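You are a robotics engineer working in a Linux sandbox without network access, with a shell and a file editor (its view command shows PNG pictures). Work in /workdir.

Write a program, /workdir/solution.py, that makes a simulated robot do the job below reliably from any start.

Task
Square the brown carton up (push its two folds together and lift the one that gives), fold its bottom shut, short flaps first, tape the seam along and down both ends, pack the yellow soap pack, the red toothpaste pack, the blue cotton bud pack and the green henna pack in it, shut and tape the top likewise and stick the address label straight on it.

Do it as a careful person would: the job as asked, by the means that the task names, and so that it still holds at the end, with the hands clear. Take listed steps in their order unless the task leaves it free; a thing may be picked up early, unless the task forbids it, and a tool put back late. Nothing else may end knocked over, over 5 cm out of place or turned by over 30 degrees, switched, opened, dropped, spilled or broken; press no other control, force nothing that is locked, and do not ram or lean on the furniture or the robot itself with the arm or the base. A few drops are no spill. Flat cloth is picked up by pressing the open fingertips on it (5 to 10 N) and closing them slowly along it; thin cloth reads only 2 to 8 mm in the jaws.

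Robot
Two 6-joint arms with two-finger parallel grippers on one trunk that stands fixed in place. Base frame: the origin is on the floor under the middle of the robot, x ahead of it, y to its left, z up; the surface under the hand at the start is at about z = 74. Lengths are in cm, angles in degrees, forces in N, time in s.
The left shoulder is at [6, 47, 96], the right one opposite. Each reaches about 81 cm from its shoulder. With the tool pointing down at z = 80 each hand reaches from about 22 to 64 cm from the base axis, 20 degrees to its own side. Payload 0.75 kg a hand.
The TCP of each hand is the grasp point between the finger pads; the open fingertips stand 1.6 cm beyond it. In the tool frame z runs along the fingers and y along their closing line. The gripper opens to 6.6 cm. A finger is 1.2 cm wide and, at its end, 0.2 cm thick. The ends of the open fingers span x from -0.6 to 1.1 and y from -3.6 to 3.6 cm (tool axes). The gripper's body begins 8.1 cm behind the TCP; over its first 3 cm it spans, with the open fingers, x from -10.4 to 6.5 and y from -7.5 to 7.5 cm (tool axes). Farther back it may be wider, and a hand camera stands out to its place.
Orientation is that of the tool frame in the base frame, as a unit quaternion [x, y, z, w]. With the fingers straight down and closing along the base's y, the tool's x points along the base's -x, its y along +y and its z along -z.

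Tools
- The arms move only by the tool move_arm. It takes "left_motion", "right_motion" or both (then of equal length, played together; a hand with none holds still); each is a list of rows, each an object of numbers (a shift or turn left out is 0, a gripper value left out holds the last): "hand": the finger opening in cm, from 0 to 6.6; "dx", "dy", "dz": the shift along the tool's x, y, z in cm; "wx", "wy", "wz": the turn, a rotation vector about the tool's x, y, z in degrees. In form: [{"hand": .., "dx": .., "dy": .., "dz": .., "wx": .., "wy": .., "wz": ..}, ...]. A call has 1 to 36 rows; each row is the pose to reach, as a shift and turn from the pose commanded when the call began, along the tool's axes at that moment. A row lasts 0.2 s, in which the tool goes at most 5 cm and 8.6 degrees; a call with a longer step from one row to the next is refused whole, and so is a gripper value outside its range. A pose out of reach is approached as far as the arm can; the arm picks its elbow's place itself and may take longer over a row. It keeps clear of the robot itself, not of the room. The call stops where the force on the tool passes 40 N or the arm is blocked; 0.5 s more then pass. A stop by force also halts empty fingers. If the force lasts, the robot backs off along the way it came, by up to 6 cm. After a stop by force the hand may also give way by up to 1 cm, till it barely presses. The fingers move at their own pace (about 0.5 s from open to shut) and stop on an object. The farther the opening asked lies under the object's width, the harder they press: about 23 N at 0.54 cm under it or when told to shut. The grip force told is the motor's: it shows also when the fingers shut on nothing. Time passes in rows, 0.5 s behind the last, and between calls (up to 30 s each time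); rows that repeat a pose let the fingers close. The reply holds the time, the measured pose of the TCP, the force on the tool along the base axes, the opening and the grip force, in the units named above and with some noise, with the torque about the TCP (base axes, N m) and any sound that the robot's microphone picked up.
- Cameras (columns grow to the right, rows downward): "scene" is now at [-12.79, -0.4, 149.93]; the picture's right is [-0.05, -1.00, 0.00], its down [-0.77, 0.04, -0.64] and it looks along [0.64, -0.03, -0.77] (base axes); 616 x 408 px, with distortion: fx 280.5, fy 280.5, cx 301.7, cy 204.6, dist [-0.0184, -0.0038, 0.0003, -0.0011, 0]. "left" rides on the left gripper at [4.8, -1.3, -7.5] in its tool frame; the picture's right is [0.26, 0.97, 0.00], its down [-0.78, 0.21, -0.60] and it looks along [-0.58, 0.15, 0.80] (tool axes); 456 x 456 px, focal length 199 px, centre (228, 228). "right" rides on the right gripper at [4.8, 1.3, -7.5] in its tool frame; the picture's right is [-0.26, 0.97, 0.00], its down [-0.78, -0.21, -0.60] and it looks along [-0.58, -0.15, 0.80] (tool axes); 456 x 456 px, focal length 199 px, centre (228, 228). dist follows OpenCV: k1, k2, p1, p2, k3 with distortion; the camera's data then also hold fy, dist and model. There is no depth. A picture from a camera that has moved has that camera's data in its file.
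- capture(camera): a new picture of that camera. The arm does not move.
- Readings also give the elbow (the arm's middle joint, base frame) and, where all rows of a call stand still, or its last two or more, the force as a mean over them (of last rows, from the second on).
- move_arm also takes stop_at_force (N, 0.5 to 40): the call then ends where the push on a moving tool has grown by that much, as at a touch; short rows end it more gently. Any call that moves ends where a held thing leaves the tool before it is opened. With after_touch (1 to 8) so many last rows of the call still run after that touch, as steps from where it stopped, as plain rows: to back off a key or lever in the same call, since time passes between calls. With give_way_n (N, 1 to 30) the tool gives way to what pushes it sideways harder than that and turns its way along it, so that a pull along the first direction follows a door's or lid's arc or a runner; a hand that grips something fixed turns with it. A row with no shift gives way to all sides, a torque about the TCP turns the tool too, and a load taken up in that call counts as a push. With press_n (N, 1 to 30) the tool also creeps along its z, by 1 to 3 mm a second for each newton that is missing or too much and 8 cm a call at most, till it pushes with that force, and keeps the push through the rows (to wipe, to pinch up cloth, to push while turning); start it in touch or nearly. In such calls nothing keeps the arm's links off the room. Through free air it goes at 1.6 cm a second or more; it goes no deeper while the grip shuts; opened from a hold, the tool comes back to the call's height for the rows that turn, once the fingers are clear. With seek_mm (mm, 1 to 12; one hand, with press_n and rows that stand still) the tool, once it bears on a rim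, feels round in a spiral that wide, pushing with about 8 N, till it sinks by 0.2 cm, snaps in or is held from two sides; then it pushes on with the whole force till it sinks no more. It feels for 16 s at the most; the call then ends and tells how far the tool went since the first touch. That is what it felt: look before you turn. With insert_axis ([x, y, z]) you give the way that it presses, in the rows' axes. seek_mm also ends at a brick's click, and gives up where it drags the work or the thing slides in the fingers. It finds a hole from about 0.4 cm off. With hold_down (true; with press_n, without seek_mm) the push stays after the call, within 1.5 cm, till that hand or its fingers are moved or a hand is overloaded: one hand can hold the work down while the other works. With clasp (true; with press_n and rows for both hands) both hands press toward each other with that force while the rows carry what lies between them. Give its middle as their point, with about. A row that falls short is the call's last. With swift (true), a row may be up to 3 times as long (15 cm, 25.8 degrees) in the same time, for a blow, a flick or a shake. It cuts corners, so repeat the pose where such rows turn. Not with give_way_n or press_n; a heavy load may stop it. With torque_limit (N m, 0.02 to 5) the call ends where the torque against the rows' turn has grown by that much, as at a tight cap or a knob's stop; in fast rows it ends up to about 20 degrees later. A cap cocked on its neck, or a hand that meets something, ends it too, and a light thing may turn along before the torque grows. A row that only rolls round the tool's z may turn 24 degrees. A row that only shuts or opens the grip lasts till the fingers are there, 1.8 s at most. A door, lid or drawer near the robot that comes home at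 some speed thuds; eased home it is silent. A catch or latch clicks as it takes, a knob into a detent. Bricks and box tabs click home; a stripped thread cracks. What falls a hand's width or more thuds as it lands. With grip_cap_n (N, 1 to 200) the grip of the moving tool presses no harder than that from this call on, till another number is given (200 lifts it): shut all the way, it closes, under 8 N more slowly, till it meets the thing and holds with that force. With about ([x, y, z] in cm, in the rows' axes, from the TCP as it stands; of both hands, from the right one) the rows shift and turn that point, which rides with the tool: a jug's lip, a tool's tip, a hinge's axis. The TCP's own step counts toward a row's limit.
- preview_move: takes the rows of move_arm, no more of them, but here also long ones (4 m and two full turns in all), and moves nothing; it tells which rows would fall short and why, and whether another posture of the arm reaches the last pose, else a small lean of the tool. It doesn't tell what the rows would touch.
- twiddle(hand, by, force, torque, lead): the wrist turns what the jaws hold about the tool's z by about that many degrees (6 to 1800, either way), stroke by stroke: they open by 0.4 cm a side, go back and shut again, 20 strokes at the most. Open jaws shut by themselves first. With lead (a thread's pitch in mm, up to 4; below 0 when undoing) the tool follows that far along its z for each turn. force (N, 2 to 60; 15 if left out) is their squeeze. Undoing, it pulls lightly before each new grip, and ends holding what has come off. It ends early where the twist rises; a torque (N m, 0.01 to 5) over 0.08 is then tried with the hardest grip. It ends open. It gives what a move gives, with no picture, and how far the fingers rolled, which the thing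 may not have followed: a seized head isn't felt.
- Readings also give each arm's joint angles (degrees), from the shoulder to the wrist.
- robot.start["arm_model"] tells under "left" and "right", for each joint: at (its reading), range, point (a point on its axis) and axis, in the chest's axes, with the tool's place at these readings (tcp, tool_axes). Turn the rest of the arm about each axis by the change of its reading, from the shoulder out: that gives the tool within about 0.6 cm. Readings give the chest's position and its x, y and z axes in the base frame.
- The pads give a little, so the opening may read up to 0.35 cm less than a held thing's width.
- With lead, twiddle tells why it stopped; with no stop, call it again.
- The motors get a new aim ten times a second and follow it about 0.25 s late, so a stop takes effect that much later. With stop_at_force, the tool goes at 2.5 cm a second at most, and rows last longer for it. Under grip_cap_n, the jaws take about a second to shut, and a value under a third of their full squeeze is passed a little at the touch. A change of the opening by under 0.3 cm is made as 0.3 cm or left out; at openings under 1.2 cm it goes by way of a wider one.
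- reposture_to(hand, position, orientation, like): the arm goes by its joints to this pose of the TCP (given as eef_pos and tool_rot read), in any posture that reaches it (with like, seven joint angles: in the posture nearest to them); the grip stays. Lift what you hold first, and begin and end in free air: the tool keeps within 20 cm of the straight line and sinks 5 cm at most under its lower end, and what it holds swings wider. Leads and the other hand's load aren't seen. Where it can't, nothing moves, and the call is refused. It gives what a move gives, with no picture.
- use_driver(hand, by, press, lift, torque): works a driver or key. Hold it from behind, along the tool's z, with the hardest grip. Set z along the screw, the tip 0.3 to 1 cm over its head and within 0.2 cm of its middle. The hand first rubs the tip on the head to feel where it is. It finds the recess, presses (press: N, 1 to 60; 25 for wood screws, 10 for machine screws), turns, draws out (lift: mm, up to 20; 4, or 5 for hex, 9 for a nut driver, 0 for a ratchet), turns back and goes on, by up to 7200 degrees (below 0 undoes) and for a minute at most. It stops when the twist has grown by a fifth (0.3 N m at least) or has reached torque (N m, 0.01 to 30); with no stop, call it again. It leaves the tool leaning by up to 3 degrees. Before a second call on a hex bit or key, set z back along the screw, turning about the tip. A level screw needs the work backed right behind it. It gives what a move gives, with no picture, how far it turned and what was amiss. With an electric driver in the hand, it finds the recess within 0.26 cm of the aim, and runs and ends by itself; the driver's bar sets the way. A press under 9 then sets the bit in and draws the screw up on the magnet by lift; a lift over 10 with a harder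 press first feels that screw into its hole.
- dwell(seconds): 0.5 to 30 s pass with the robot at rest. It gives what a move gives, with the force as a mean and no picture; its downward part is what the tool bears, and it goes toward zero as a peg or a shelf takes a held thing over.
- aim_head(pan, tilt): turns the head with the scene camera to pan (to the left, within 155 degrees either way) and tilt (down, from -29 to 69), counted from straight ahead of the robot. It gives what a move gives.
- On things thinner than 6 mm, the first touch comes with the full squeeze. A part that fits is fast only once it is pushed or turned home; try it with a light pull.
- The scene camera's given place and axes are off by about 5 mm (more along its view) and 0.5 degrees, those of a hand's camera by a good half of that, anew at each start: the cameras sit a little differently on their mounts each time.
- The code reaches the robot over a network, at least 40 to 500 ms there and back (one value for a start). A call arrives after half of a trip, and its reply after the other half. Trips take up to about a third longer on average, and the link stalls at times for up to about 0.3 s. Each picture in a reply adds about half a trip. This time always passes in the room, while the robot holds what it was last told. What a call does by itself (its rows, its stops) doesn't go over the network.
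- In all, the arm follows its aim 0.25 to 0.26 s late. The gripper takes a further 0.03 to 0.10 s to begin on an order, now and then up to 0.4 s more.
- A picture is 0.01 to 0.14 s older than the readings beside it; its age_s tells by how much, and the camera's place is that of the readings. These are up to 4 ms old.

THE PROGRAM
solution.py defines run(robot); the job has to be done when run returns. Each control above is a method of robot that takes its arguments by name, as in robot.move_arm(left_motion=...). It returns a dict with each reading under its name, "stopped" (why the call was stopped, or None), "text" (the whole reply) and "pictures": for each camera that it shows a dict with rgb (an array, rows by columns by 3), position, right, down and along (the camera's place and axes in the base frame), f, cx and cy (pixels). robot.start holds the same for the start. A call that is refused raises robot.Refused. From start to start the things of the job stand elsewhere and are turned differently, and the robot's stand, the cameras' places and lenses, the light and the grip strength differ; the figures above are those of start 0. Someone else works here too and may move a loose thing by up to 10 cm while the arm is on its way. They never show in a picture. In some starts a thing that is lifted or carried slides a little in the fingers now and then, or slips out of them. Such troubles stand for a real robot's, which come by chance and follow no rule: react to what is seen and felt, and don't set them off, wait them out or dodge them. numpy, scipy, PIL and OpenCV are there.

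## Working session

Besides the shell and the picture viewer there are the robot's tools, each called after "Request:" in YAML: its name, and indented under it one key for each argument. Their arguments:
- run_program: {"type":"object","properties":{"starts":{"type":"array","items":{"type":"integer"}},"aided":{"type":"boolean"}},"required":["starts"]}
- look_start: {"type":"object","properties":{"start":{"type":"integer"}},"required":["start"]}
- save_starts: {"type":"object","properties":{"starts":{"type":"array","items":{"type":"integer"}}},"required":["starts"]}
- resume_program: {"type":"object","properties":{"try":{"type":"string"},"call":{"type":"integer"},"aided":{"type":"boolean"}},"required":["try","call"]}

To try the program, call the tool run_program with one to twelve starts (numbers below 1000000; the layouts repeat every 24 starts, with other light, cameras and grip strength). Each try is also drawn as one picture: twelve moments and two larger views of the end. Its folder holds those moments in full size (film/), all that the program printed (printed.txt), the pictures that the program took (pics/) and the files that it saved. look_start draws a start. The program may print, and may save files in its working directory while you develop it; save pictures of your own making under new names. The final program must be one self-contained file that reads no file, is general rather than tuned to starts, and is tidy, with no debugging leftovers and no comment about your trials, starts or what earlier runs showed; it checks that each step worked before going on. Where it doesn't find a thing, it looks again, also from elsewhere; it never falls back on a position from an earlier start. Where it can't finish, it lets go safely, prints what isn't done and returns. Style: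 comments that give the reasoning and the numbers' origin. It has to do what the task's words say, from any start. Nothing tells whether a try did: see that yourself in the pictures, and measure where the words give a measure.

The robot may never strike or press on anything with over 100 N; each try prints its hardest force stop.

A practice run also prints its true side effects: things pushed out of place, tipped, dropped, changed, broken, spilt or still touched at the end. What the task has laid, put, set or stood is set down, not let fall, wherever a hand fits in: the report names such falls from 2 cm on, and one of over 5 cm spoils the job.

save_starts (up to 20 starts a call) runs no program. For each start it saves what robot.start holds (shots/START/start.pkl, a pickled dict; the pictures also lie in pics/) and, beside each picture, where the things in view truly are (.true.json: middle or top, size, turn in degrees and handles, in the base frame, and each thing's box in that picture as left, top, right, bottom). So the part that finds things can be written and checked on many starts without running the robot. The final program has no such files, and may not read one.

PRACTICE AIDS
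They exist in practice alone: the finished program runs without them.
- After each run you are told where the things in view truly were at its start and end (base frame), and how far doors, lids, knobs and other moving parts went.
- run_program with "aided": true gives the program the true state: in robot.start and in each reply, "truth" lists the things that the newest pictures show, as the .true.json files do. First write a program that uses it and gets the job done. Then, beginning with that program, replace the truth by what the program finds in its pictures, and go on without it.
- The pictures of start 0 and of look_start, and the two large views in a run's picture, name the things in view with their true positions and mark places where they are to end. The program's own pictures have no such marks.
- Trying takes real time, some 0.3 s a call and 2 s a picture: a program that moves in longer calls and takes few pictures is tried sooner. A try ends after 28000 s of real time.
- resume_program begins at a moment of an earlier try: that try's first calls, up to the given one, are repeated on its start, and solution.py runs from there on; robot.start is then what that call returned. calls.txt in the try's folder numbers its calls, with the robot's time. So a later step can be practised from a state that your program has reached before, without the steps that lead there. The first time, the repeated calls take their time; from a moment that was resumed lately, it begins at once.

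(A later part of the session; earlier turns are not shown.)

```bash
cd /workdir && sed -n 60,420p src/job.py
```

```text
class Job:
    def __init__(self, robot):
        self.robot = robot
        self.arms = Arms(robot)
        self.eyes = Eyes(self.arms)
        self.box = self.gun_home = self.pack_home = None
        self.turned = None                  # how the carton would stand if a turn under way came to its end

    # ------------------------------------------------------------ moving

    def touch(self, side, point, R, force=NO_FORCE, grip=None, at=TIP):
        """The command that puts a point of the hand there and lets it push with that force. The force
        readings are mostly friction, but the joints are springs, so a force is a known lead of the command."""
        q = posture(side, point - R @ at, R, near=self.arms.joints(side), margin=-10)
        J = jacobian(side, q)
        torque = (J[:3].T @ force + J[3:].T @ np.cross(R @ at, force)) / 100
        return (*arm_chain(side, q + np.degrees(torque / STIFFNESS))[:2], grip)

    def where(self, side, at=TIP):
        p, R = self.arms.pose(side)
        return p + R @ at

    def go(self, **how):
        why = self.arms.go(**how)
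        if why:
            raise Trouble(why)

    def travel(self, **how):
        why = self.arms.travel(**how)
        if why:
            raise Trouble(why)

    def shifted(self, side, by, grip=None):
        return self.arms.cmd[side][0] + by, self.arms.cmd[side][1], grip

    def off(self, side, *moves, grip=None):
        """Waypoints that ease a pressing hand back to where it is, and move it on from there."""
        p, R = self.arms.pose(side)
        return [(p + by, R, grip) for by in (0, *moves)]

    def settle(self, side, within=0.15):
        """Brings a free hand the last millimetres to where it is meant to be."""
        for _ in range(2):
            if np.linalg.norm(self.arms.pose(side)[0] - self.arms.cmd[side][0]) > within:
                self.arms.trim(side)
                self.go(step=1, **{side: self.arms.cmd[side]})

    def jaws(self, side, opening, rows=3):
        self.go(step=1, hold=rows - 1, **{side: (*self.arms.cmd[side], opening)})

    def park(self, *sides):
        self.travel(**{side: PARK[side] for side in sides or SIDE})

    def look(self, expected=None, *loose):
        """Finds the carton, as expected or as it was before. loose: the flaps that may have moved."""
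        expected = expected or self.box
        others = [box for box in (self.box, self.turned) if box and box.stance != expected.stance]
        self.box, self.turned = self.eyes.carton(expected, loose, *others), None
        return self.box

    def point_camera(self, side, point, toward, dip, roll, distance):
        """Turns a hand's camera on a point. The angles are those of the left hand, and mirrored for the right."""
        R = aim(SIDE[side] * toward, dip, SIDE[side] * roll)
        origin, axes = self.eyes.mount[side]
        # The point goes a little above the picture's middle, since the fingers hide its lower half.
        self.travel(**{side: (point - R @ (origin + distance * axes @ unit([0, -0.15, 1])), R, 6.6)})
        self.arms.wait(0.5)

    def find(self, side, what, finder):
        """Looks for a thing with the scene camera and, if need be, from above with the hand on that side."""
        found = finder("scene")
        for ahead, aside in ((6, 42), (12, 32)):
            if not found:
                # Aimed at the table's front, the picture's free half shows all that lies behind.
                self.point_camera(side, vec(self.eyes.edge + ahead, aside * SIDE[side], TABLE), -40, 58, 180, 36)
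                found = finder(side)
                self.park(side)
                found = found or finder("scene")
        if not found:
            raise Trouble(f"the {what} is not to be seen")
        return found

    def approach(self, side, what, finder, hand):
        """Brings a hand over a thing, guided by its own camera, and gives the thing's place.
        hand(place, height) is the hand's pose that high over it."""
        for _ in range(4):
            place = self.find(side, what, finder)
            self.travel(**{side: hand(place, 11)})
            place = finder(side, place)
            if place:
                self.go(**{side: [hand(place, 11), hand(place, 4)]})
                place = finder(side, place)
            if place:
                self.go(step=1.5, **{side: hand(place, 3)})
                self.settle(side)
                return place
            self.go(**{side: self.shifted(side, 6 * UP)})
            self.park(side)
        raise Trouble(f"the {what} is not to be found from close by")

    def confirm(self):
        """Someone may have moved the carton while the hands were on their way."""
        if not self.eyes.still_there(self.box):
            raise Trouble("the carton has been moved")

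    def attempts(self, what, done, step, tries=3):
        """Repeats step(number of the attempt) until the picture after it shows it done."""
        for attempt in range(tries):
            if done():
                return
            try:
                step(attempt)
            except Trouble as trouble:
                print(f"{what}: {trouble}")
                self.withdraw()
                self.look(self.box, *(() if self.box.stance == LYING else range(4)))
        if not done():
            raise Trouble(f"{what} did not work")

    def withdraw(self):
        for _ in range(3):
            try:
                return self.clear_hands()
            except Trouble as trouble:
                print(f"withdrawing: {trouble}")
        raise Trouble("the hands can't get clear")

    def clear_hands(self):
        """Lets go of the carton, puts back what a hand holds, and parks the hands."""
        gun = self.arms.loaded and not self.pack_home and self.arms.opening("right") > 1.5
        pack = self.pack_home and self.arms.opening("left") > 2.5
        self.arms.loaded = bool(gun or pack)
        if gun:
            # The left hand keeps its hold on the carton until the tape has parted.
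            at = self.where("right", self.roller) - self.box.top
            out = math.copysign(2.5, at @ self.box.u) * self.box.u * (at[2] < 1)
            self.arms.go(step=1, right=self.off("right", out, out + max(9 - at[2], 0) * UP))
        # Both hands ease off together, or the other would shoot the carton away.
        self.arms.go(step=0.7, **{side: self.arms.pose(side) for side in SIDE})
        if pack:
            self.put_pack_back()
        for side in ["left"] if gun else SIDE:
            p, R = self.arms.pose(side)
            if p[2] < 101:
                # Walls and the gun's handle are pinched with the jaws level. Other jaws stay as they are,
                # for a finger that opens toward the flat carton would hook it.
                if 0.3 < self.arms.opening(side) < 3 and abs(R[2, 1]) < 0.3:
                    self.arms.go(step=1, hold=2, **{side: (p, R, 3)})
                back = p - 4 * R[:, 2] + 2 * UP
                self.arms.go(**{side: [(back, R), (vec(back[0], back[1] + 4 * SIDE[side], max(back[2], 101)), R)]})
            self.arms.travel(**{side: PARK[side]})
        if gun:
            self.put_gun_back()
        self.pack_home = None

    # ------------------------------------------------------------ the steps

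    def calibrate(self):
        """Each hand's camera looks at the flat carton from five sides."""
        box = self.box = self.eyes.flat_carton()
        shots = [self.eyes.shot("scene")]
        for side in SIDE:
            for viewpoint in VIEWPOINTS:
                with suppress(OutOfReach):
                    self.point_camera(side, box.corners().mean((0, 1)), *viewpoint)
                    shots.append(self.eyes.shot(side))
            self.park(side)
        self.confirm()
        # Shadows and the fingers spoil about a sixth of the outline.
        if self.eyes.calibrate(shots, box.but(corner=2)) < 0.7:
            raise Trouble("the cameras don't agree on where the carton is")

    def survey(self):
        # The head is turned a little for each new try, and then stays as it is.
        for pan, tilt in ((0, 48), (8, 52), (-8, 44)):
            try:
                self.arms.call(self.robot.aim_head, pan=pan, tilt=tilt)
                self.park()
                self.calibrate()
                edge = self.eyes.table_edge()
                break
            except Trouble as trouble:
                print(f"finding the carton: {trouble}")
        else:
            raise Trouble("the carton can't be found")
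        packs = [self.find("left", name, partial(self.eyes.pack, name)) for name in PACKS]
        packs_side = min((centre + block(0, *size) @ turn(UP, yaw).T)[:, 1].min() for centre, yaw, size in packs)
        # The hands press on the carton 7.5 cm from its middle, and that point must lie over the table.
        # Nearer than 39 cm, the hand cameras would meet the robot's own platform.
        x = max(39.0, edge + 7.5)
        far = x - 39
        # The left hand needs 7.5 cm between its fold and the packs; the gun's board leaves no more on the right.
        self.flat_place = Carton(LYING, max(34.0, edge + 7), min(packs_side - 18.5, 6), -90, corner=2)
        self.stand_place = Carton(INVERTED, x, -5, -90)
        # The gun reaches both end walls only with the carton to the right, its far end turned right too.
        self.tape_place = dict(x=x, y=-11 - 0.2 * far, yaw=-32 - 0.8 * far)
        # The left hand reaches down into the carton only if it stands near the middle.
        self.pack_place = dict(x=x, y=-2.5 + 0.75 * far, yaw=-20)
        # The right wrist bends far enough to lay the label only if the seam points straight ahead.
        self.label_place = dict(x=42.5, y=-8, yaw=0)
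        self.box = self.eyes.flat_carton()

    def square_up(self):
        def step(attempt):
            if self.box.corner > 12:
                return self.overbend()
            if not self.box.near(self.flat_place, 1, 4):
                self.slide_flat()
            if self.box.corner <= 12 and self.box.near(self.flat_place, 1.5, 6):
                self.lift_fold(attempt)
        self.attempts("squaring the carton up", lambda: self.box.corner > 83, step, tries=9)

    def slide_flat(self):
        """Draws the flat carton to where the hands have room beside both its folds."""
        def hands(box, height, force, lead=NO_FORCE):
            middle = vec(box.x, box.y, TABLE) + WIDTH / 2 * box.u
            poses = {}
            for side, s in SIDE.items():
                point = middle - s * 12 * box.u + (1.1 - 0.05 * s + height) * UP
                R = aim(box.yaw + 90 - 90 * s, dips[side])
                poses[side] = self.touch(side, point, R, lead - force * UP, 5)
            return poses
        dips = {}
        for side, s in SIDE.items():
            point = vec(self.box.x, self.box.y, TABLE + 6) + (WIDTH / 2 - s * 12) * self.box.u
            R = within_reach(side, [point], aim(self.box.yaw + 90 - 90 * s, 80), self.box.n, most=30)
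            dips[side] = math.degrees(math.atan2(-R[2, 2], s * R[:, 2] @ self.box.u))
        start, goal = self.box, self.flat_place
        self.travel(**hands(start, 5, 0))
        self.confirm()
        self.go(step=0.7, **hands(start, 0, 4))
        # The drag on the table is about 1.5 N for each hand.
        lead = 1.5 * unit(level(goal.centre - start.centre))
        self.go(step=1, swing=3, **together([hands(start.between(goal, k), 0, 4, lead) for k in (0.5, 1)]))
        self.go(step=1.5, **{side: self.off(side, 9 * UP) for side in SIDE})
        self.park()
        self.look(goal)

    def lift_fold(self, attempt):
        """Pushes the two folds together and lifts the right one. The carton opens only if the push goes through
        its creases, to about 2 mm. The left jaws are ajar so that, with one fingertip on the table, the other
        is at that height. The right hand is set by its readings: its fingertip catches the crease between
        0.7 and 1 cm up, and stays about 0.1 cm above its aim."""
        box = self.box
        u = box.u
        left = lambda point, force=NO_FORCE: self.touch("left", point, aim(box.yaw, 63, -90), force, 0.5)
        right = lambda point, force=NO_FORCE, dip=64: self.touch("right", point, aim(box.yaw + 180, dip, 90), force, 0)
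        # The left fingers come down 0.8 cm clear of their fold, on its near part, where the arms are stiffer.
        stop = vec(box.x, box.y, TABLE + 0.2) - (LENGTH / 2 + 1.25) * u - 2.5 * box.n
        span, height = LENGTH + WIDTH + 0.7, TABLE + (0.76, 0.68, 0.88)[attempt % 3]
        facing = lambda gap: level(stop + (span + gap) * u) + height * UP
        self.travel(left=left(stop + 5 * UP), right=right(facing(1.7) + 5 * UP))
        self.confirm()
        self.go(step=0.7, left=left(stop + UP), right=right(facing(1.7) + 0.3 * UP))
        self.settle("left")
        self.go(step=0.3, left=left(stop, -6 * UP), right=right(facing(1.4)))
        stop, error = self.where("left"), 0
        for gap in (1.2, 1, 0.8, 0.4, 0.1):
            error += 0.8 * (self.where("right")[2] - height)
            self.go(step=0.3, right=right(facing(gap) - error * UP))
        fold, harder = facing(0) - error * UP, min(1.1 + 0.1 * attempt, 1.45)
        self.go(step=0.5, left=left(stop, 11 * harder * u - 6 * UP), right=right(fold, -11 * harder * u))
        stop, fold = self.where("left"), self.where("right")
        # The push that the creases need falls fast as the carton opens.
        for angle, push, dip in ((6, 11, 64), (10, 10, 65), (16, 7, 67), (25, 4, 70), (40, 3, 70), (60, 2, 70), (74, 2, 70)):
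            point = (fold + WIDTH * ((cos(angle) - 1) * u + (sin(angle) - sin(2)) * UP)
                     - 1.5 * np.clip((angle - 25) / 35, 0, 1) * UP)
            self.go(step=1, swing=5, left=left(stop, harder * push * u - 4 * UP),
                    right=right(point, -harder * push * u + (3 if angle < 45 else 1) * UP, dip))
            # By now the folds should have come 1.8 cm nearer to each other.
            if angle == 40 and math.dist(self.where("left"), self.where("right")) > math.dist(stop, fold) - 0.7:
                self.go(step=1, right=[right(fold + 5 * UP, -4 * u), right(fold, -4 * u)])
                raise Trouble("the carton came up flat")
        self.arms.wait(2)
        self.go(step=1, left=self.off("left"), right=self.shifted("right", 9 * u))
        self.go(step=2, left=self.off("left", -2 * u + 3 * UP, -4 * u + 14 * UP),
                right=[self.shifted("right", 2 * u + UP), self.shifted("right", 3 * u + 8 * UP)])
        self.park()
        self.look(box.but(corner=27))

    def overbend(self):
        """The creases spring back by about 44 degrees, so the carton is bent on to their stop at 135.
        The raised fold rides between the open right fingers, and the left ones keep the carton from sliding."""
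        box = self.box
        u = box.u
        foot = vec(box.x, box.y, TABLE + CARD) - LENGTH / 2 * u
        room = np.clip(foot[1] - 1.5, 0, 11)

        def fold(angle, shift):
            return (foot + (LENGTH + shift) * u + WIDTH * (cos(angle) * u + sin(angle) * UP)
                    + CARD * (UP + math.tan(math.radians(min(angle, 100) / 2)) * u))

        def stop(shift, dip, gap=0.0, height=0.7, force=0):
            return self.touch("left", foot + (shift - 0.6 - gap) * u + height * UP, aim(box.yaw, dip, -90), force * u, 0)

        def groove(angle, shift, dip, push, press):
            """With the jaws 4 cm open, the fold touches the upper finger and the wall the lower one's end.
            push turns the wall; press runs along it, and gives the carton its grip on the table."""
            wall, slope = cos(angle) * u + sin(angle) * UP, max(angle, dip)
            point = (fold(angle, shift) - 4 * cos(dip) / sin(slope) * (cos(slope) * u + sin(slope) * UP)
                     + 2 * cos(dip) * UP - (2 * sin(dip) + 0.5) * u)
            force = push * (cos(angle) * UP - sin(angle) * u) + (angle < 70) * UP - press * (wall if angle < 125 else UP)
            return self.touch("right", point, aim(box.yaw + 180, dip, 90), force, 4)

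        R = aim(box.yaw + 180, 55, 90)
        dip = np.interp(box.corner, (45, 90), (61, 45))
        beside = lambda depth: self.touch("right", fold(box.corner, 0) + depth * R[:, 2], R, grip=6)
        self.travel(then=dict(left=[stop(0, dip), stop(room, 52), stop(room, 45)]), left=stop(0, dip, 2, 12), right=beside(-8))
        self.confirm()
        self.go(step=1.5, left=[stop(0, dip, 1.2, 0.8), stop(0, dip)], right=[beside(-2), beside(2.5)])
        # The creases take about 5 N. The left hand stays until the wall leans on it, for the table's friction
        # holds the carton only from about 95 degrees on.
        for angle, share, left_dip, push, press in ((box.corner + 6, 0, dip, 2, 0), (45, 0.2, 61, 3, 0), (60, 0.5, 60, 4, 1),
                                                    (75, 0.8, 54, 4.5, 3), (90, 1, 45, 5, 8), (102, 1, 44, 5, 13)):
            if angle >= box.corner + 6:
                self.go(step=1, swing=5, left=stop(share * room, left_dip, force=push), right=groove(angle, share * room, 55, push, press))
        self.arms.wait(2)
        before = self.where("right")
        self.go(step=1, left=self.off("left", -2 * u + UP, -3 * u + 4.5 * UP, -12 * u + 16 * UP))
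        if np.linalg.norm(self.where("right") - before) > 1.2:
            raise Trouble("the carton slid away")
        for angle, dip, push, press in ((110, 55, 4, 11), (122, 60, 3, 6), (139, 70, 2, 2), (115, 60, 1, 0), (90, 55, 0, 0)):
            self.go(step=1, swing=5, hold=25 * (angle > 135), right=groove(angle, room, dip, push, press))
        self.go(step=1.5, right=self.shifted("right", 8 * u + 6 * UP))
        self.park()
        self.look(box.but(x=box.x + room * u[0], y=box.y + room * u[1], corner=91))

    def stand_up(self):
        """Clasps the end walls and turns the carton bottom up: the two left fingers turn it, and it pivots
        on the closed right ones."""
        def step(attempt):
            start, goal = self.box, self.stand_place.but(corner=self.box.corner)

            def hands(k, force, gap=0.0, lift=0.0):
                yaw = start.yaw + k * (goal.yaw - start.yaw)
                u = heading(yaw)
                v, n = (turn(u, -90 * k) @ w for w in (heading(yaw + 90), UP))
                c = start.centre + k * (goal.centre - start.centre)
                c[2] = TABLE + (WIDTH / 2 + CARD) * cos(90 * k) + (RIM_LONG + FLAP) * sin(90 * k) + lift
                turning = np.column_stack([v, n, u]) @ turn([0, 1, 0], 20 * k)
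                return dict(left=self.touch("left", c - (11.8 + gap) * u + 2 * n, turning, force * u, 6.6),
                            right=self.touch("right", c + (11.8 + gap) * u + 2 * n, aim(yaw + 180, 30), -force * u, 0))
            # The clasp creeps about 2 cm under the carton's weight, hence the 4 cm of lift.
            way = together([hands(k, 8, lift=4) for k in np.linspace(0, 1, 10)])
            self.travel(then=way, **hands(0, 0, 3, 9))
            self.confirm()
            self.go(**hands(0, 0, 2.2))
            self.go(step=1, **hands(0, 8))
            self.turned = goal
            self.go(step=1.5, swing=5, **way)
            self.go(step=0.7, **hands(1, 8))
            self.go(step=1, **hands(1, 0, 3))
            self.go(**hands(1, 0, 8, 10))
            self.park()
            self.look(goal)
        self.attempts("standing the carton up", lambda: self.box.stance == INVERTED, step)

    def straddle(self, box, side, out, height, grip, lean=0):
        """A hand pointing down over an end wall, one finger inside it and one outside. It stands left of
        the middle, so that its camera fits between the long flaps, and leans toward its own shoulder."""
```

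```bash
cd /workdir && sed -n 555,945p src/job.py
```

```text
    def hold_flaps(self, press):
        """The left hand presses the flaps shut at the near end, one finger on each."""
        box = self.box

        def hand(aside, lift, force, grip):
            return self.touch("left", box.top - 6.5 * box.u + aside * box.n + (0.6 + lift) * UP, aim(box.yaw, 45), -force * UP, grip)
        # It comes down over the middle of the gap between their edges.
        gap = FLAP / 2 * (sin(box.flaps[RIGHT]) - sin(box.flaps[LEFT]))
        self.travel(left=hand(gap, 9, 0, 6.6))
        self.confirm()
        self.go(step=1, left=[hand(gap, 4, 0, 6.6), hand(0, 2, 7, 5.5), hand(0, 0, press, 5)])
        self.box = box.but(flaps=(90,) * 4)

    # ------------------------------------------------------------ taping

    def lay_gun_ready(self):
        """A gun that has slipped or been moved may lie too near, or turned too far, for the hand upside down.
        It is then gripped from above and slid to where it can be taken. The hand stands 4 cm farther back
        and opens only part way, so that its knuckles clear the roll and the label."""
        def hand(centre, yaw, height, grip):
            return centre + turn(UP, yaw) @ (GUN_GRIP - vec(4, 0, 0)) + height * UP, aim(yaw, 90), grip

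        lying = self.find("right", "tape gun", self.eyes.gun)
        (x, y, z), yaw = self.gun_home or lying
        centre = vec(max(x, NEAREST - GUN_GRIP[0] + 1.2), y, z)
        goal = centre, pencil_grip(centre, yaw)[2]
        if math.dist(lying[0], goal[0]) > 1.8 or abs(lying[1] - goal[1]) > 5:
            self.travel(right=hand(*lying, 12, 5))
            self.go(step=1.5, right=hand(*lying, 0, 5))
            self.jaws("right", 0, 4)
            self.go(step=0.7, swing=3, right=hand(*goal, 0, 0))
            self.jaws("right", 5)
            self.go(right=hand(*goal, 12, 5))
            self.park("right")

    def take_gun(self):
        """Takes the handle like a pencil, close to the roll. The gun then tips in the jaws until the
        handle's end rests against the hand, which makes the hold firm."""
        def hand(place, height):
            grip, R, _ = pencil_grip(*place)
            return grip + height * UP, R, 6

        for _ in range(3):
            self.lay_gun_ready()
            place = self.approach("right", "tape gun", self.eyes.gun, hand)
            self.gun_home = self.gun_home or place
            self.go(step=1, right=hand(place, 0))
            self.jaws("right", 0, 4)
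            if 1.7 < self.arms.opening("right") < 2.5:
                self.arms.loaded = True
                self.gun_in_hand = aim(0, 38, 180).T
                self.roller = self.gun_in_hand @ (ROLLER - GUN_GRIP)
                self.go(step=1.5, right=self.shifted("right", 4 * UP))
                self.travel(right=self.shifted("right", 11 * UP))
                return self.sight_gun()
            self.jaws("right", 6)
            self.go(right=hand(place, 12))
            self.park("right")
        raise Trouble("the tape gun can't be gripped")

    def sight_gun(self):
        seen = self.eyes.held_gun(self.roller, self.gun_in_hand)
        if not seen:
            raise Trouble("the tape gun is not in the hand")
        self.roller, self.gun_in_hand = seen

    def twist(self, force):
        """The gun twists about the hand's axis, so that the roller gives way by 0.37 cm for each newton."""
        way = unit(np.cross(UP, self.roller))
        return -0.37 * (force @ way) * way

    def with_gun(self, point, axes, force=NO_FORCE):
        R = axes @ self.gun_in_hand.T
        return self.touch("right", point, R, force, at=self.roller + self.twist(R.T @ force))

    def put_gun_back(self):
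        def lying(yaw, height):
            p, R, _ = self.with_gun(centre + turn(UP, yaw) @ ROLLER + height * UP, turn(UP, yaw))
            # Flatter than 40 degrees, the camera under the hand would meet the table. So the gun lands
            # nose first and tips back in the jaws.
            steeper = 45 - math.degrees(math.asin(-R[2, 2]))
            return vec(max(p[0], NEAREST), p[1], p[2]), turn(heading(yaw + 90), steeper) @ R

        def over_home(height):
            return lying(upturned_heading(yaw, lambda h: [lying(h, 0), lying(h, 11)]), height)

        box, (centre, yaw) = self.box, self.gun_home
        if self.where("right", self.roller)[1] > centre[1] + 8:
            # By way of the carton's top: the gun swings low on the direct way, and the elbow swings wide on a nearer one.
            self.travel(right=self.with_gun(box.top + 15 * UP - 3 * box.n + 3 * box.u, gun_axes(box.yaw + 180, 70)))
        self.travel(right=over_home(13))
        self.sight_gun()
        self.go(step=1.5, right=[over_home(11), over_home(3)])
        self.arms.go(step=0.7, right=over_home(-0.3))
        self.arms.loaded = False
        self.gun_home = None
        self.jaws("right", 5)
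        self.go(right=self.shifted("right", 11 * UP))
        self.park("right")

    def roller_at(self, along, height, pitch, force=NO_FORCE):
        """along: from the middle of the carton's top toward the robot."""
        box = self.box
        return self.with_gun(box.top - along * box.u + height * UP + self.aside * box.n, gun_axes(box.yaw + 180, pitch), force)

    def follow_gun(self, force):
        """The gun may pivot in the jaws, which takes the roller off the seam."""
        roller, _ = self.eyes.held_gun(self.roller, self.gun_in_hand) or (self.roller, None)
        across = self.gun_in_hand[:, 2]
        self.roller = self.roller + ((roller - self.roller - self.twist(self.arms.cmd["right"][1].T @ force)) @ across) * across

    def tape_far_wall(self):
        """The gun leans over the roller, so that the plate behind it clears the rim. The tape takes only
        in line with the seam, and is then heard unrolling."""
        u, roller = self.box.u, self.roller_at
        self.go(step=1.5, right=[roller(-15.5, 2, 94), roller(-15.5, 0, 100)])
        self.sight_gun()
        self.arms.trim("right")
        push = 5
        for self.aside in (0, 1.4, -1.4, 0):
            self.go(step=1.5, right=roller(-14.8, -5.8, 111))
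            self.arms.heard = ""
            # The roller must not sink while it is pressed on, for the tape parts where its way turns round.
            self.go(step=0.7, hold=6, right=roller(-END, -4, 111, -push * u))
            self.go(step=0.5, right=roller(-END, 0.5, 109, -push * u))
            # Where the wall really is: the arm and the gun share the give like two springs in a row.
            lead = END - (self.arms.cmd["right"][0] + self.arms.cmd["right"][1] @ self.roller - self.box.top) @ u
            gone = END - (self.where("right", self.roller) - self.box.top) @ u
            slid = np.clip(gone - 0.31 * push * (lead - gone) / (lead - 0.31 * push), -2, 2)
            self.box = self.box.but(x=self.box.x - slid * u[0], y=self.box.y - slid * u[1])
            if "rip" in self.arms.heard:
                return
            self.go(step=1, right=roller(-14.8, -0.5, 109))
        raise Trouble("the tape does not stick to the far wall")

    def tape_near_wall(self):
        """Pressed on within 1 cm of the rim, the roller would catch there, so it starts lower."""
        u, roller, first = self.box.u, self.roller_at, self.aside
        self.go(step=0.5, right=[roller(11.5, 1.5, 31, -3 * UP - u), roller(13.6, 2.2, 28)])
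        self.sight_gun()
        for self.aside in (first, first + 1.4, first - 1.4):
            self.go(step=0.7, right=[roller(13.6, 0.3, 26), roller(13.4, -1.5, 25)])
            self.arms.heard = ""
            self.go(step=0.5, right=[roller(END, -2.2, 25, 6 * u), roller(END, -5.8, 25, 6 * u)])
            if "rip" in self.arms.heard:
                return
            self.go(step=0.7, right=roller(13.8, -4, 25))
        raise Trouble("the tape does not stick to the near wall")

    def lay_strip(self, press):
        """One strip: up the far wall, along the seam and down the near wall. The left hand holds the flaps
        shut at the near end and, once the tape has passed the middle, from the side. Its fingers slip on
        card, so the carton stays put only by its friction on the table: 0.35 of the hand's press."""
        u, n, roller = self.box.u, self.box.n, self.roller_at
        side_hold = lambda aside, lift, force: self.touch("left", self.box.top + 3 * u + aside * n + (0.5 + lift) * UP,
                                                          aim(self.box.yaw - 46, 40), -force * UP, 0)
        self.aside, down = 0.0, -5 * UP - u
        way = [roller(-13, -5, 111), roller(0, 1, 80), roller(11, 1, 35), roller(13, -4, 25)]
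        self.travel(then=dict(right=way), right=roller(-15.5, 6, 86))
        self.tape_far_wall()
        self.go(step=0.7, right=[roller(-END, 1.5, 106, -2 * u), roller(-12.4, 3, 102), roller(-10.3, 2.7, 96)])
        self.go(step=0.7, right=[roller(-9.5, 1.4, 92, -5 * UP), roller(1.5, 1.4, 80, down)])
        self.go(step=2, left=self.off("left", 2.5 * UP, 3 * UP - 3 * u + 12 * n))
        self.travel(left=side_hold(9, 3, 0))
        self.go(step=1, left=[side_hold(5.2, 1.5, 0), side_hold(5.2, 0, press - 6)])
        self.follow_gun(down)
        self.go(step=0.8, right=[roller(6, 1.4, 60, down), roller(10, 1.5, 36, down)])
        self.go(step=1, left=[side_hold(5.2, 1, 0), side_hold(1.5, 1, 0), side_hold(1.5, 0, press)])
        self.follow_gun(down)
        self.tape_near_wall()
        # The tape parts at the blade once the gun has drawn some 8 cm of it free.
        self.arms.go(step=1, right=[roller(14, -4, 40), roller(17, -3, 58)])

    def tape(self):
        def step(attempt):
            self.shut()
            self.shift_to(self.tape_place)
            # Bottom up, the carton stands on two flaps, which sway from about 20 N on.
            press = 17 if self.box.stance == INVERTED else 22
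            self.hold_flaps(press)
            self.take_gun()
            self.lay_strip(press)
            self.arms.go(step=2, right=self.roller_at(17, 8, 60))
            self.go(step=2, left=self.off("left", 3 * UP, 7 * UP + 8 * self.box.n))
            self.park("left")
            self.put_gun_back()
            self.look()
        # Each slip of the gun as it is lifted costs a try.
        self.attempts("taping", lambda: self.eyes.taped(self.box), step, tries=7)

    # ------------------------------------------------------------ filling

    def turn_over(self):
        """Clasps the long walls and turns the carton end over end: the right hand rolls, the left is the pivot."""
        def step(attempt):
            start, goal = self.box, Carton(UPRIGHT, **self.pack_place)

            def hands(k, force, gap=0.0, lift=0.0):
                box = start.between(goal, k)
                rolled = turn(box.n, 180 * (k - 1))
                clear = max((RIM_LONG + FLAP) * cos(180 * k), -(RIM_LONG + CARD) * cos(180 * k)) + 11.35 * sin(180 * k)
                c = vec(box.x, box.y, TABLE + clear + lift) + rolled @ UP
                return dict(left=self.touch("left", c + (8.25 + gap) * box.n, aim(box.yaw - 64, 32), -force * box.n, 0),
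                            right=self.touch("right", c - (8.25 + gap) * box.n, turn(box.n, 10) @ rolled @ aim(box.yaw + 90, 28 * (2 * k - 1)),
                                             force * box.n, 6.6))
            way = together([hands(k, 10, lift=3.5) for k in np.linspace(0, 1, 16)] + [hands(1, 10, lift=2)])
            self.travel(then=way, **hands(0, 0, 3.5, 8))
            self.confirm()
            self.go(**hands(0, 0, 2.5))
            self.go(step=1, **hands(0, 10))
            self.turned = goal
            # The clasp creeps under the carton's weight, so the turn is done in 4 s.
            self.go(step=4, swing=14, options=dict(swift=True), **way)
            self.go(step=0.7, **hands(1, 10))
            self.go(step=1, **hands(1, 0, 3))
            self.go(**hands(1, 0, 5, 14))
            self.park()
            self.look(goal)
        self.attempts("turning the carton over", lambda: self.box.stance == UPRIGHT, step)

    def spread_long_flaps(self):
        """Bends both long flaps outward, since the hand is as wide as the carton."""
        def step(attempt):
            box = self.box

            def hands(angle, radius, gap, push=0.0):
                poses = {}
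                for side, which in OWN_FLAP.items():
                    point, normal = box.on_flap(which, angle or np.clip(box.flaps[which], 0, 25), radius)
                    force = push * crease_torque(-angle, 0) / radius
                    R = aim(box.yaw - 90 * SIDE[side], 68, 90)
                    if side == "left":
                        R = turn(box.n, -15) @ R
                    poses[side] = self.touch(side, point - (CARD + gap) * normal, R, force * normal, 0)
                return poses
            way = together([hands(*how) for how in ((0, 5, 2.8), (0, 5, 1.5, 1), (-30, 5, 0.5, 0.7), (-55, 5, 0, 0.7), (-95, 5, 0, 0.7))])
            self.travel(then=way, **hands(0, 11, 3))
            self.confirm()
            self.go(step=1, **way)
            self.go(step=1.5, **together([hands(-70, 6, 1), hands(-50, 8, 2), hands(-15, 13, 1)]))
            self.park()
            self.look(box.but(flaps=(0, 0, -48, -48)), LEFT, RIGHT)
        self.attempts("spreading the flaps", lambda: max(self.box.flaps[2:]) < -30, step)

    def take_pack(self, name):
        def hand(place, height):
            centre, yaw, size = place
            grip = centre + (size[2] / 2 - 0.5) * UP
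            return grip + height * UP, within_reach("left", [grip + 16 * UP], aim(yaw, 82), heading(yaw + 90), most=20), 6.6

        for _ in range(3):
            place = self.approach("left", name, partial(self.eyes.pack, name), hand)
            self.go(step=1, left=hand(place, 0))
            self.jaws("left", 0, 4)
            # A pack that has fallen may lie on its side.
            if min(abs(self.arms.opening("left") - across) for across in place[2][1:]) < 0.5:
                self.arms.loaded, self.pack_home = True, self.arms.cmd["left"]
                self.go(left=self.shifted("left", 16.5 * UP))
                return place
            self.jaws("left", 6.6)
            self.go(left=hand(place, 12))
            self.park("left")
        raise Trouble(f"the {name} can't be gripped")

    def put_pack_back(self):
        p, R = self.pack_home
        self.go(left=[self.shifted("left", (96 - self.arms.cmd["left"][0][2]) * UP), (p + 17 * UP, R), (p + 3 * UP, R)])
        self.arms.go(step=1, left=(p, R))
        self.arms.loaded, self.pack_home = False, None
        self.jaws("left", 6.6)
        self.go(left=(p + 12 * UP, R))

    def pack(self, name, aside, floor):
        """Two packs side by side and two on top of them, all lengthwise and toward the near end, so that
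        the far flap can swing down past them."""
        def step(attempt):
            self.shift_to(self.pack_place)
            self.spread_long_flaps()
            if attempt:
                # The pack may have slipped out of the fingers over the carton.
                R = aim(self.box.yaw, 82)
                self.travel(left=(level(self.box.centre + 22 * self.box.n) + 98 * UP, R, 6))
                self.go(left=(level(self.box.centre - 3 * self.box.u) + 96 * UP, R))
                if look_inside():
                    return
            _, yaw, (_, _, height) = self.take_pack(name)
            box, width = self.look(), self.arms.opening("left")
            # The hand leans toward the carton's middle, so that the outer finger's knuckle clears the wall.
            R = turn(box.u, math.copysign(10, aside)) @ turn(UP, box.yaw - yaw) @ self.arms.cmd["left"][1]
            place = box.centre - 2.3 * box.u + aside * box.n + (floor + height - 0.5 - RIM_SHORT) * UP
            above = lambda z: (place - (z - place[2]) * vec(*(R[:2, 2] * 0.3), -1), R)
            # In between the short flaps, which reach as high as the hand can carry the pack.
            self.go(left=[(level(box.centre - box.u + 14 * box.n) + 95.5 * UP, R), above(94)])
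            self.confirm()
            self.go(step=1.5, left=above(88))
            self.settle("left")
            self.go(step=1, left=(place, R))
            self.arms.loaded, self.pack_home = False, None
            self.jaws("left", width + 0.8)
            self.go(step=2, left=above(95))
            look_inside()

        def look_inside():
            nonlocal packed
            packed = self.eyes.packed(name, self.box, TABLE + floor + 3)
            self.go(left=self.shifted("left", vec(0, 22, 3)))
            self.park("left")
            return packed
        packed = False
        self.attempts(f"packing the {name}", lambda: packed, step, tries=5)

    def fill(self):
        for name, aside, floor in zip(PACKS, (2.7, -3.0, 2.9, -3.0), (0.1, 0.1, 3.3, 3.3)):
            self.pack(name, aside, floor)
        self.look()

    # ------------------------------------------------------------ the label

    def take_label(self):
        """Pinches the end that overhangs the feeder, and peels the label off upward."""
        def hand(before, height, grip):
            point = centre - before * heading(yaw) + height * UP
            # Close to the shoulder, the wrist clears the robot's body only if the hand is steeper.
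            return self.touch("right", point, aim(yaw, np.clip(20 + 2.4 * (39.5 - point[0]), 20, 44), 90), grip=grip)

        centre, yaw = self.find("right", "label", self.eyes.label)
        self.arms.repost("right", arm_postures("right", *hand(8, 9, 6.6)[:2])[0][1])
        self.go(hold=2, right=hand(8, 8, 6.6))
        # The hand's camera tells the place better, the scene camera the direction.
        close = self.eyes.label("right", (centre, yaw))
        if not close or math.dist(close[0], centre) > 2.2:
            raise Trouble("the label is not where it was seen")
        centre = close[0]
        self.go(right=hand(8, 0, 3))
        self.settle("right")
        self.go(step=1, right=hand(4, 0, 3))
        self.jaws("right", 0, 4)
        self.go(step=0.7, right=[hand(4 + back, up, 0) for back, up in ((1, 2), (2.5, 5), (3, 9))])

    def label(self):
        """Lays the label along the seam on the right flap. It hangs from the fingers at 30 degrees, so its
        far end touches first, and the left hand holds that end while the right one lets go."""
        def step(attempt):
            nonlocal held
            on_the_way = vec(42, -35, 98), aim(0, 20, 90)
            if held:
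                self.arms.repost("right", arm_postures("right", *on_the_way)[0][1])
            else:
                self.shift_to(self.label_place)
                self.take_label()
            box, held = self.box, True
            place = box.top - 3.1 * box.n - 3.6 * box.u
            hand = lambda up: self.touch("right", place + up * (UP + 0.13 * box.u), aim(box.yaw, 14, 90))
            self.go(step=2, right=[on_the_way, hand(9)])
            self.confirm()
            held = self.eyes.held_label(self.where("right"), box)
            if not held:
                raise Trouble("the label is not in the hand")
            self.go(step=0.7, right=hand(0.7))
            dab = lambda along, aside, lift, force=0: self.touch("left", box.top + along * box.u + aside * box.n + lift * UP,
                                                                 aim(box.yaw - 60, 45), -force * UP, 0)
            self.travel(left=dab(4.5, -2.3, 6))
            self.go(step=1, left=dab(4.5, -2.3, 0, 6))
            self.jaws("right", 1)
            held = False
            # The label's glue holds the lower finger until it has drawn back by 4 cm.
            self.go(step=0.7, right=[self.shifted("right", -4.5 * box.u), self.shifted("right", -7 * box.u + 5 * UP)])
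            self.go(right=[self.shifted("right", 10 * UP), self.shifted("right", 10 * UP + vec(12, -28, 0))])
            self.go(step=1, left=dab(4.5, -2.3, 3))
            for along in (2, -1, -4):
                self.go(step=1.5, left=[dab(along, -3.2, 2.5), dab(along, -3.2, 0, 5), dab(along, -3.2, 2.5)])
            self.go(left=self.shifted("left", 8 * UP))
            self.park("left")
            self.confirm()
        held = False
        self.attempts("sticking the label on", lambda: self.eyes.label_on(self.box), step)
        if abs(self.eyes.label_on(self.box)[1] - self.box.yaw) > 7:
            raise Trouble("the label is not straight")

    def steps(self):
        return [("finding the carton", self.survey),
                ("squaring the carton up", self.square_up),
                ("standing it bottom up", self.stand_up),
                ("folding the bottom's short flaps", self.fold_bottom_short_flaps),
                ("shutting and taping the bottom", self.tape),
                ("turning it over", self.turn_over),
                ("packing", self.fill),
                ("shutting and taping the top", self.tape),
                ("sticking the label on", self.label)]
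```

```bash
cd /workdir && python3 - <<'E'
import cv2,numpy as np
ims=[]
for n in ['390_right','393_right','405_right','408_right','410_right','421_right','428_scene','430_scene']:
    im=cv2.imread(f'runs/090_start125/pics/{n}.png')
    if 'scene' in n:
        h,w=im.shape[:2]; im=im[h//2-70:h//2+110,w//2-20:w//2+160]
    im=cv2.convertScaleAbs(cv2.resize(im,(400,400),interpolation=cv2.INTER_CUBIC),alpha=1.5)
    cv2.putText(im,n,(5,20),0,0.7,(0,255,255),2); ims.append(im)
cv2.imwrite('v/t.png',np.vstack([np.hstack(ims[:4]),np.hstack(ims[4:])]))
E
grep -n "def held_gun" -A48 src/eyes.py; grep -n "def taped" -A22 src/eyes.py
```

```text
445:    def held_gun(self, roller, axes):
446-        """The roller's place and the gun's axes in the right hand's frame, from about these; None if it is gone."""
447-        camera, view, _ = self.shot("right")
448-        origin, mount = self.mount[camera]
449-        view = view.moved(origin + self.error[camera][:3], rotation(self.error[camera][3:]) @ mount)
450-        red, roll = view.share["red"], view.evidence(tape=1, yellow=1, card=1)
451-        maps = view.evidence(tape=1, yellow=1, red=1, card=0.5, white=-1), red - roll, red - roll - view.evidence(white=1, dark=1)
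452-        origin, axes, count = snap(view, (ROLL, HUB, HANDLE), maps, roller - axes @ ROLLER, axes,
453-                                   vec(1, 1, 1, 8, 5, 5), (45, 30, 20, 10, 5, 3))
454-        return (origin + axes @ ROLLER, axes) if count > 70 else None
455-
456-    def label(self, camera, near=None):
457-        """The label's middle and direction on its feeder, anywhere or near an earlier sighting."""
458-        view = self.view(camera)
459-        paper = np.clip((view.bright - 0.35) / 0.25, 0, 1) * view.share["white"]
460-        # Unlike the white table, the label has its feeder's dark rim all round it.
461-        sizes, maps = (np.add(LABEL, 1.4), LABEL), [2 - 4 * paper, 2 * paper - 1]
462-        if not near:
463-            cells = plan(self.edge, FEEDER)[:, :200]
464-            around = np.mgrid[-9:9.1:0.3, -9:9.1:0.3].transpose(1, 2, 0)
465-            found = []
466-            for yaw in range(-35, 36, 7):
467-                outer, inner = ((np.abs(around @ turn(UP, yaw)[:2, :2]) < np.divide(size, 2)).all(2) for size in sizes)
468-                match = sum(cv2.filter2D(sample(image, view.pixels(cells)), -1, np.float32(part))
469-                            for image, part in zip(maps, (outer & ~inner, inner)))
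470-                found.append((match.max(), cells.reshape(-1, 3)[match.argmax()], yaw))
471-            near = max(found, key=lambda place: place[0])[1:]
472-        centre, yaw, fit = lay(view, [block(0, *size, 0) for size in sizes], maps, *near, [1, 2], leeway=0.7)
473-        return (centre, yaw) if fit > 0.7 else None
474-
475-    def paper_over(self, box):
476-        """Where the last picture of the carton shows paper before its top; past its edge the table would pass for that."""
477-        view = self.latest
478-        paper = view.evidence(white=1, card=-1, tape=-1, board=-1) * (view.bright > 0.3)
479-        return paper * Window(view, box.top, 9999, 1, paper).paint([box.top + block(0, LENGTH, WIDTH, 0) @ turn(UP, box.yaw).T])
480-
481-    def held_label(self, tip, box):
482-        """Whether the label hangs from that fingertip over the carton."""
483-        hanging = block(0, *LABEL, 0) @ turn([0, 1, 0], 30).T
484-        return lay(self.latest, [hanging], [self.paper_over(box)], tip + 3.8 * box.u - 2.2 * UP, box.yaw, leeway=0.7)[2] > 0.3
485-
486-    def label_on(self, box):
487-        """The label's middle and direction on the carton."""
488-        centre, yaw, fit = lay(self.latest, [block(0, *LABEL, 0)], [self.paper_over(box)], box.top - 3 * box.n, box.yaw)
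489-        return (centre, yaw) if fit > 0.4 else None
380:    def taped(self, box):
381-        """Whether the last look at the carton showed tape all along its seam and down its near wall. Tape
382-        raises log red/blue over the card's beside it by 0.7, but by only 0.3 where it mirrors the table."""
383-        def redness(middle, way, *across):
384-            points = middle + np.multiply.outer((-1, 0, 1), way)[:, None] + np.multiply.outer(across, box.n)
385-            red, _, blue = sample(self.latest.rgb, self.latest.pixels(points)).mean((0, 1)) + 0.02
386-            return math.log(red / blue)
387-
388-        places = [(box.top + along * box.u, box.u, 0.35) for along in range(-9, 10, 3)]
389-        places.append((box.top - (LENGTH / 2 + CARD) * box.u - 2 * UP, UP / 2, 0.15))
390-        return all(redness(middle, way, -1, -0.5, 0, 0.5, 1) > redness(middle, way, -6, -5, 5, 6) + least for middle, way, least in places)
391-
392-    def table_edge(self):
393-        """Where the bright table top begins, ahead of the robot."""
394-        view = self.view()
395-        xs, ys = np.arange(18, 50, 0.25), np.arange(-30, 25)
396-        at = view.pixels(np.stack(np.broadcast_arrays(xs, ys[:, None], TABLE), 2))
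397-        bright = sample(view.bright * view.share["white"], at)
398-        # Its front face shows about half as bright.
399-        top = cv2.erode(np.uint8(bright > 0.7), np.ones((1, 5)), anchor=(0, 0))
400-        first = xs[top.argmax(1)][top.any(1)]
401-        if not len(first):
402-            raise Trouble("the table is not to be seen")
```

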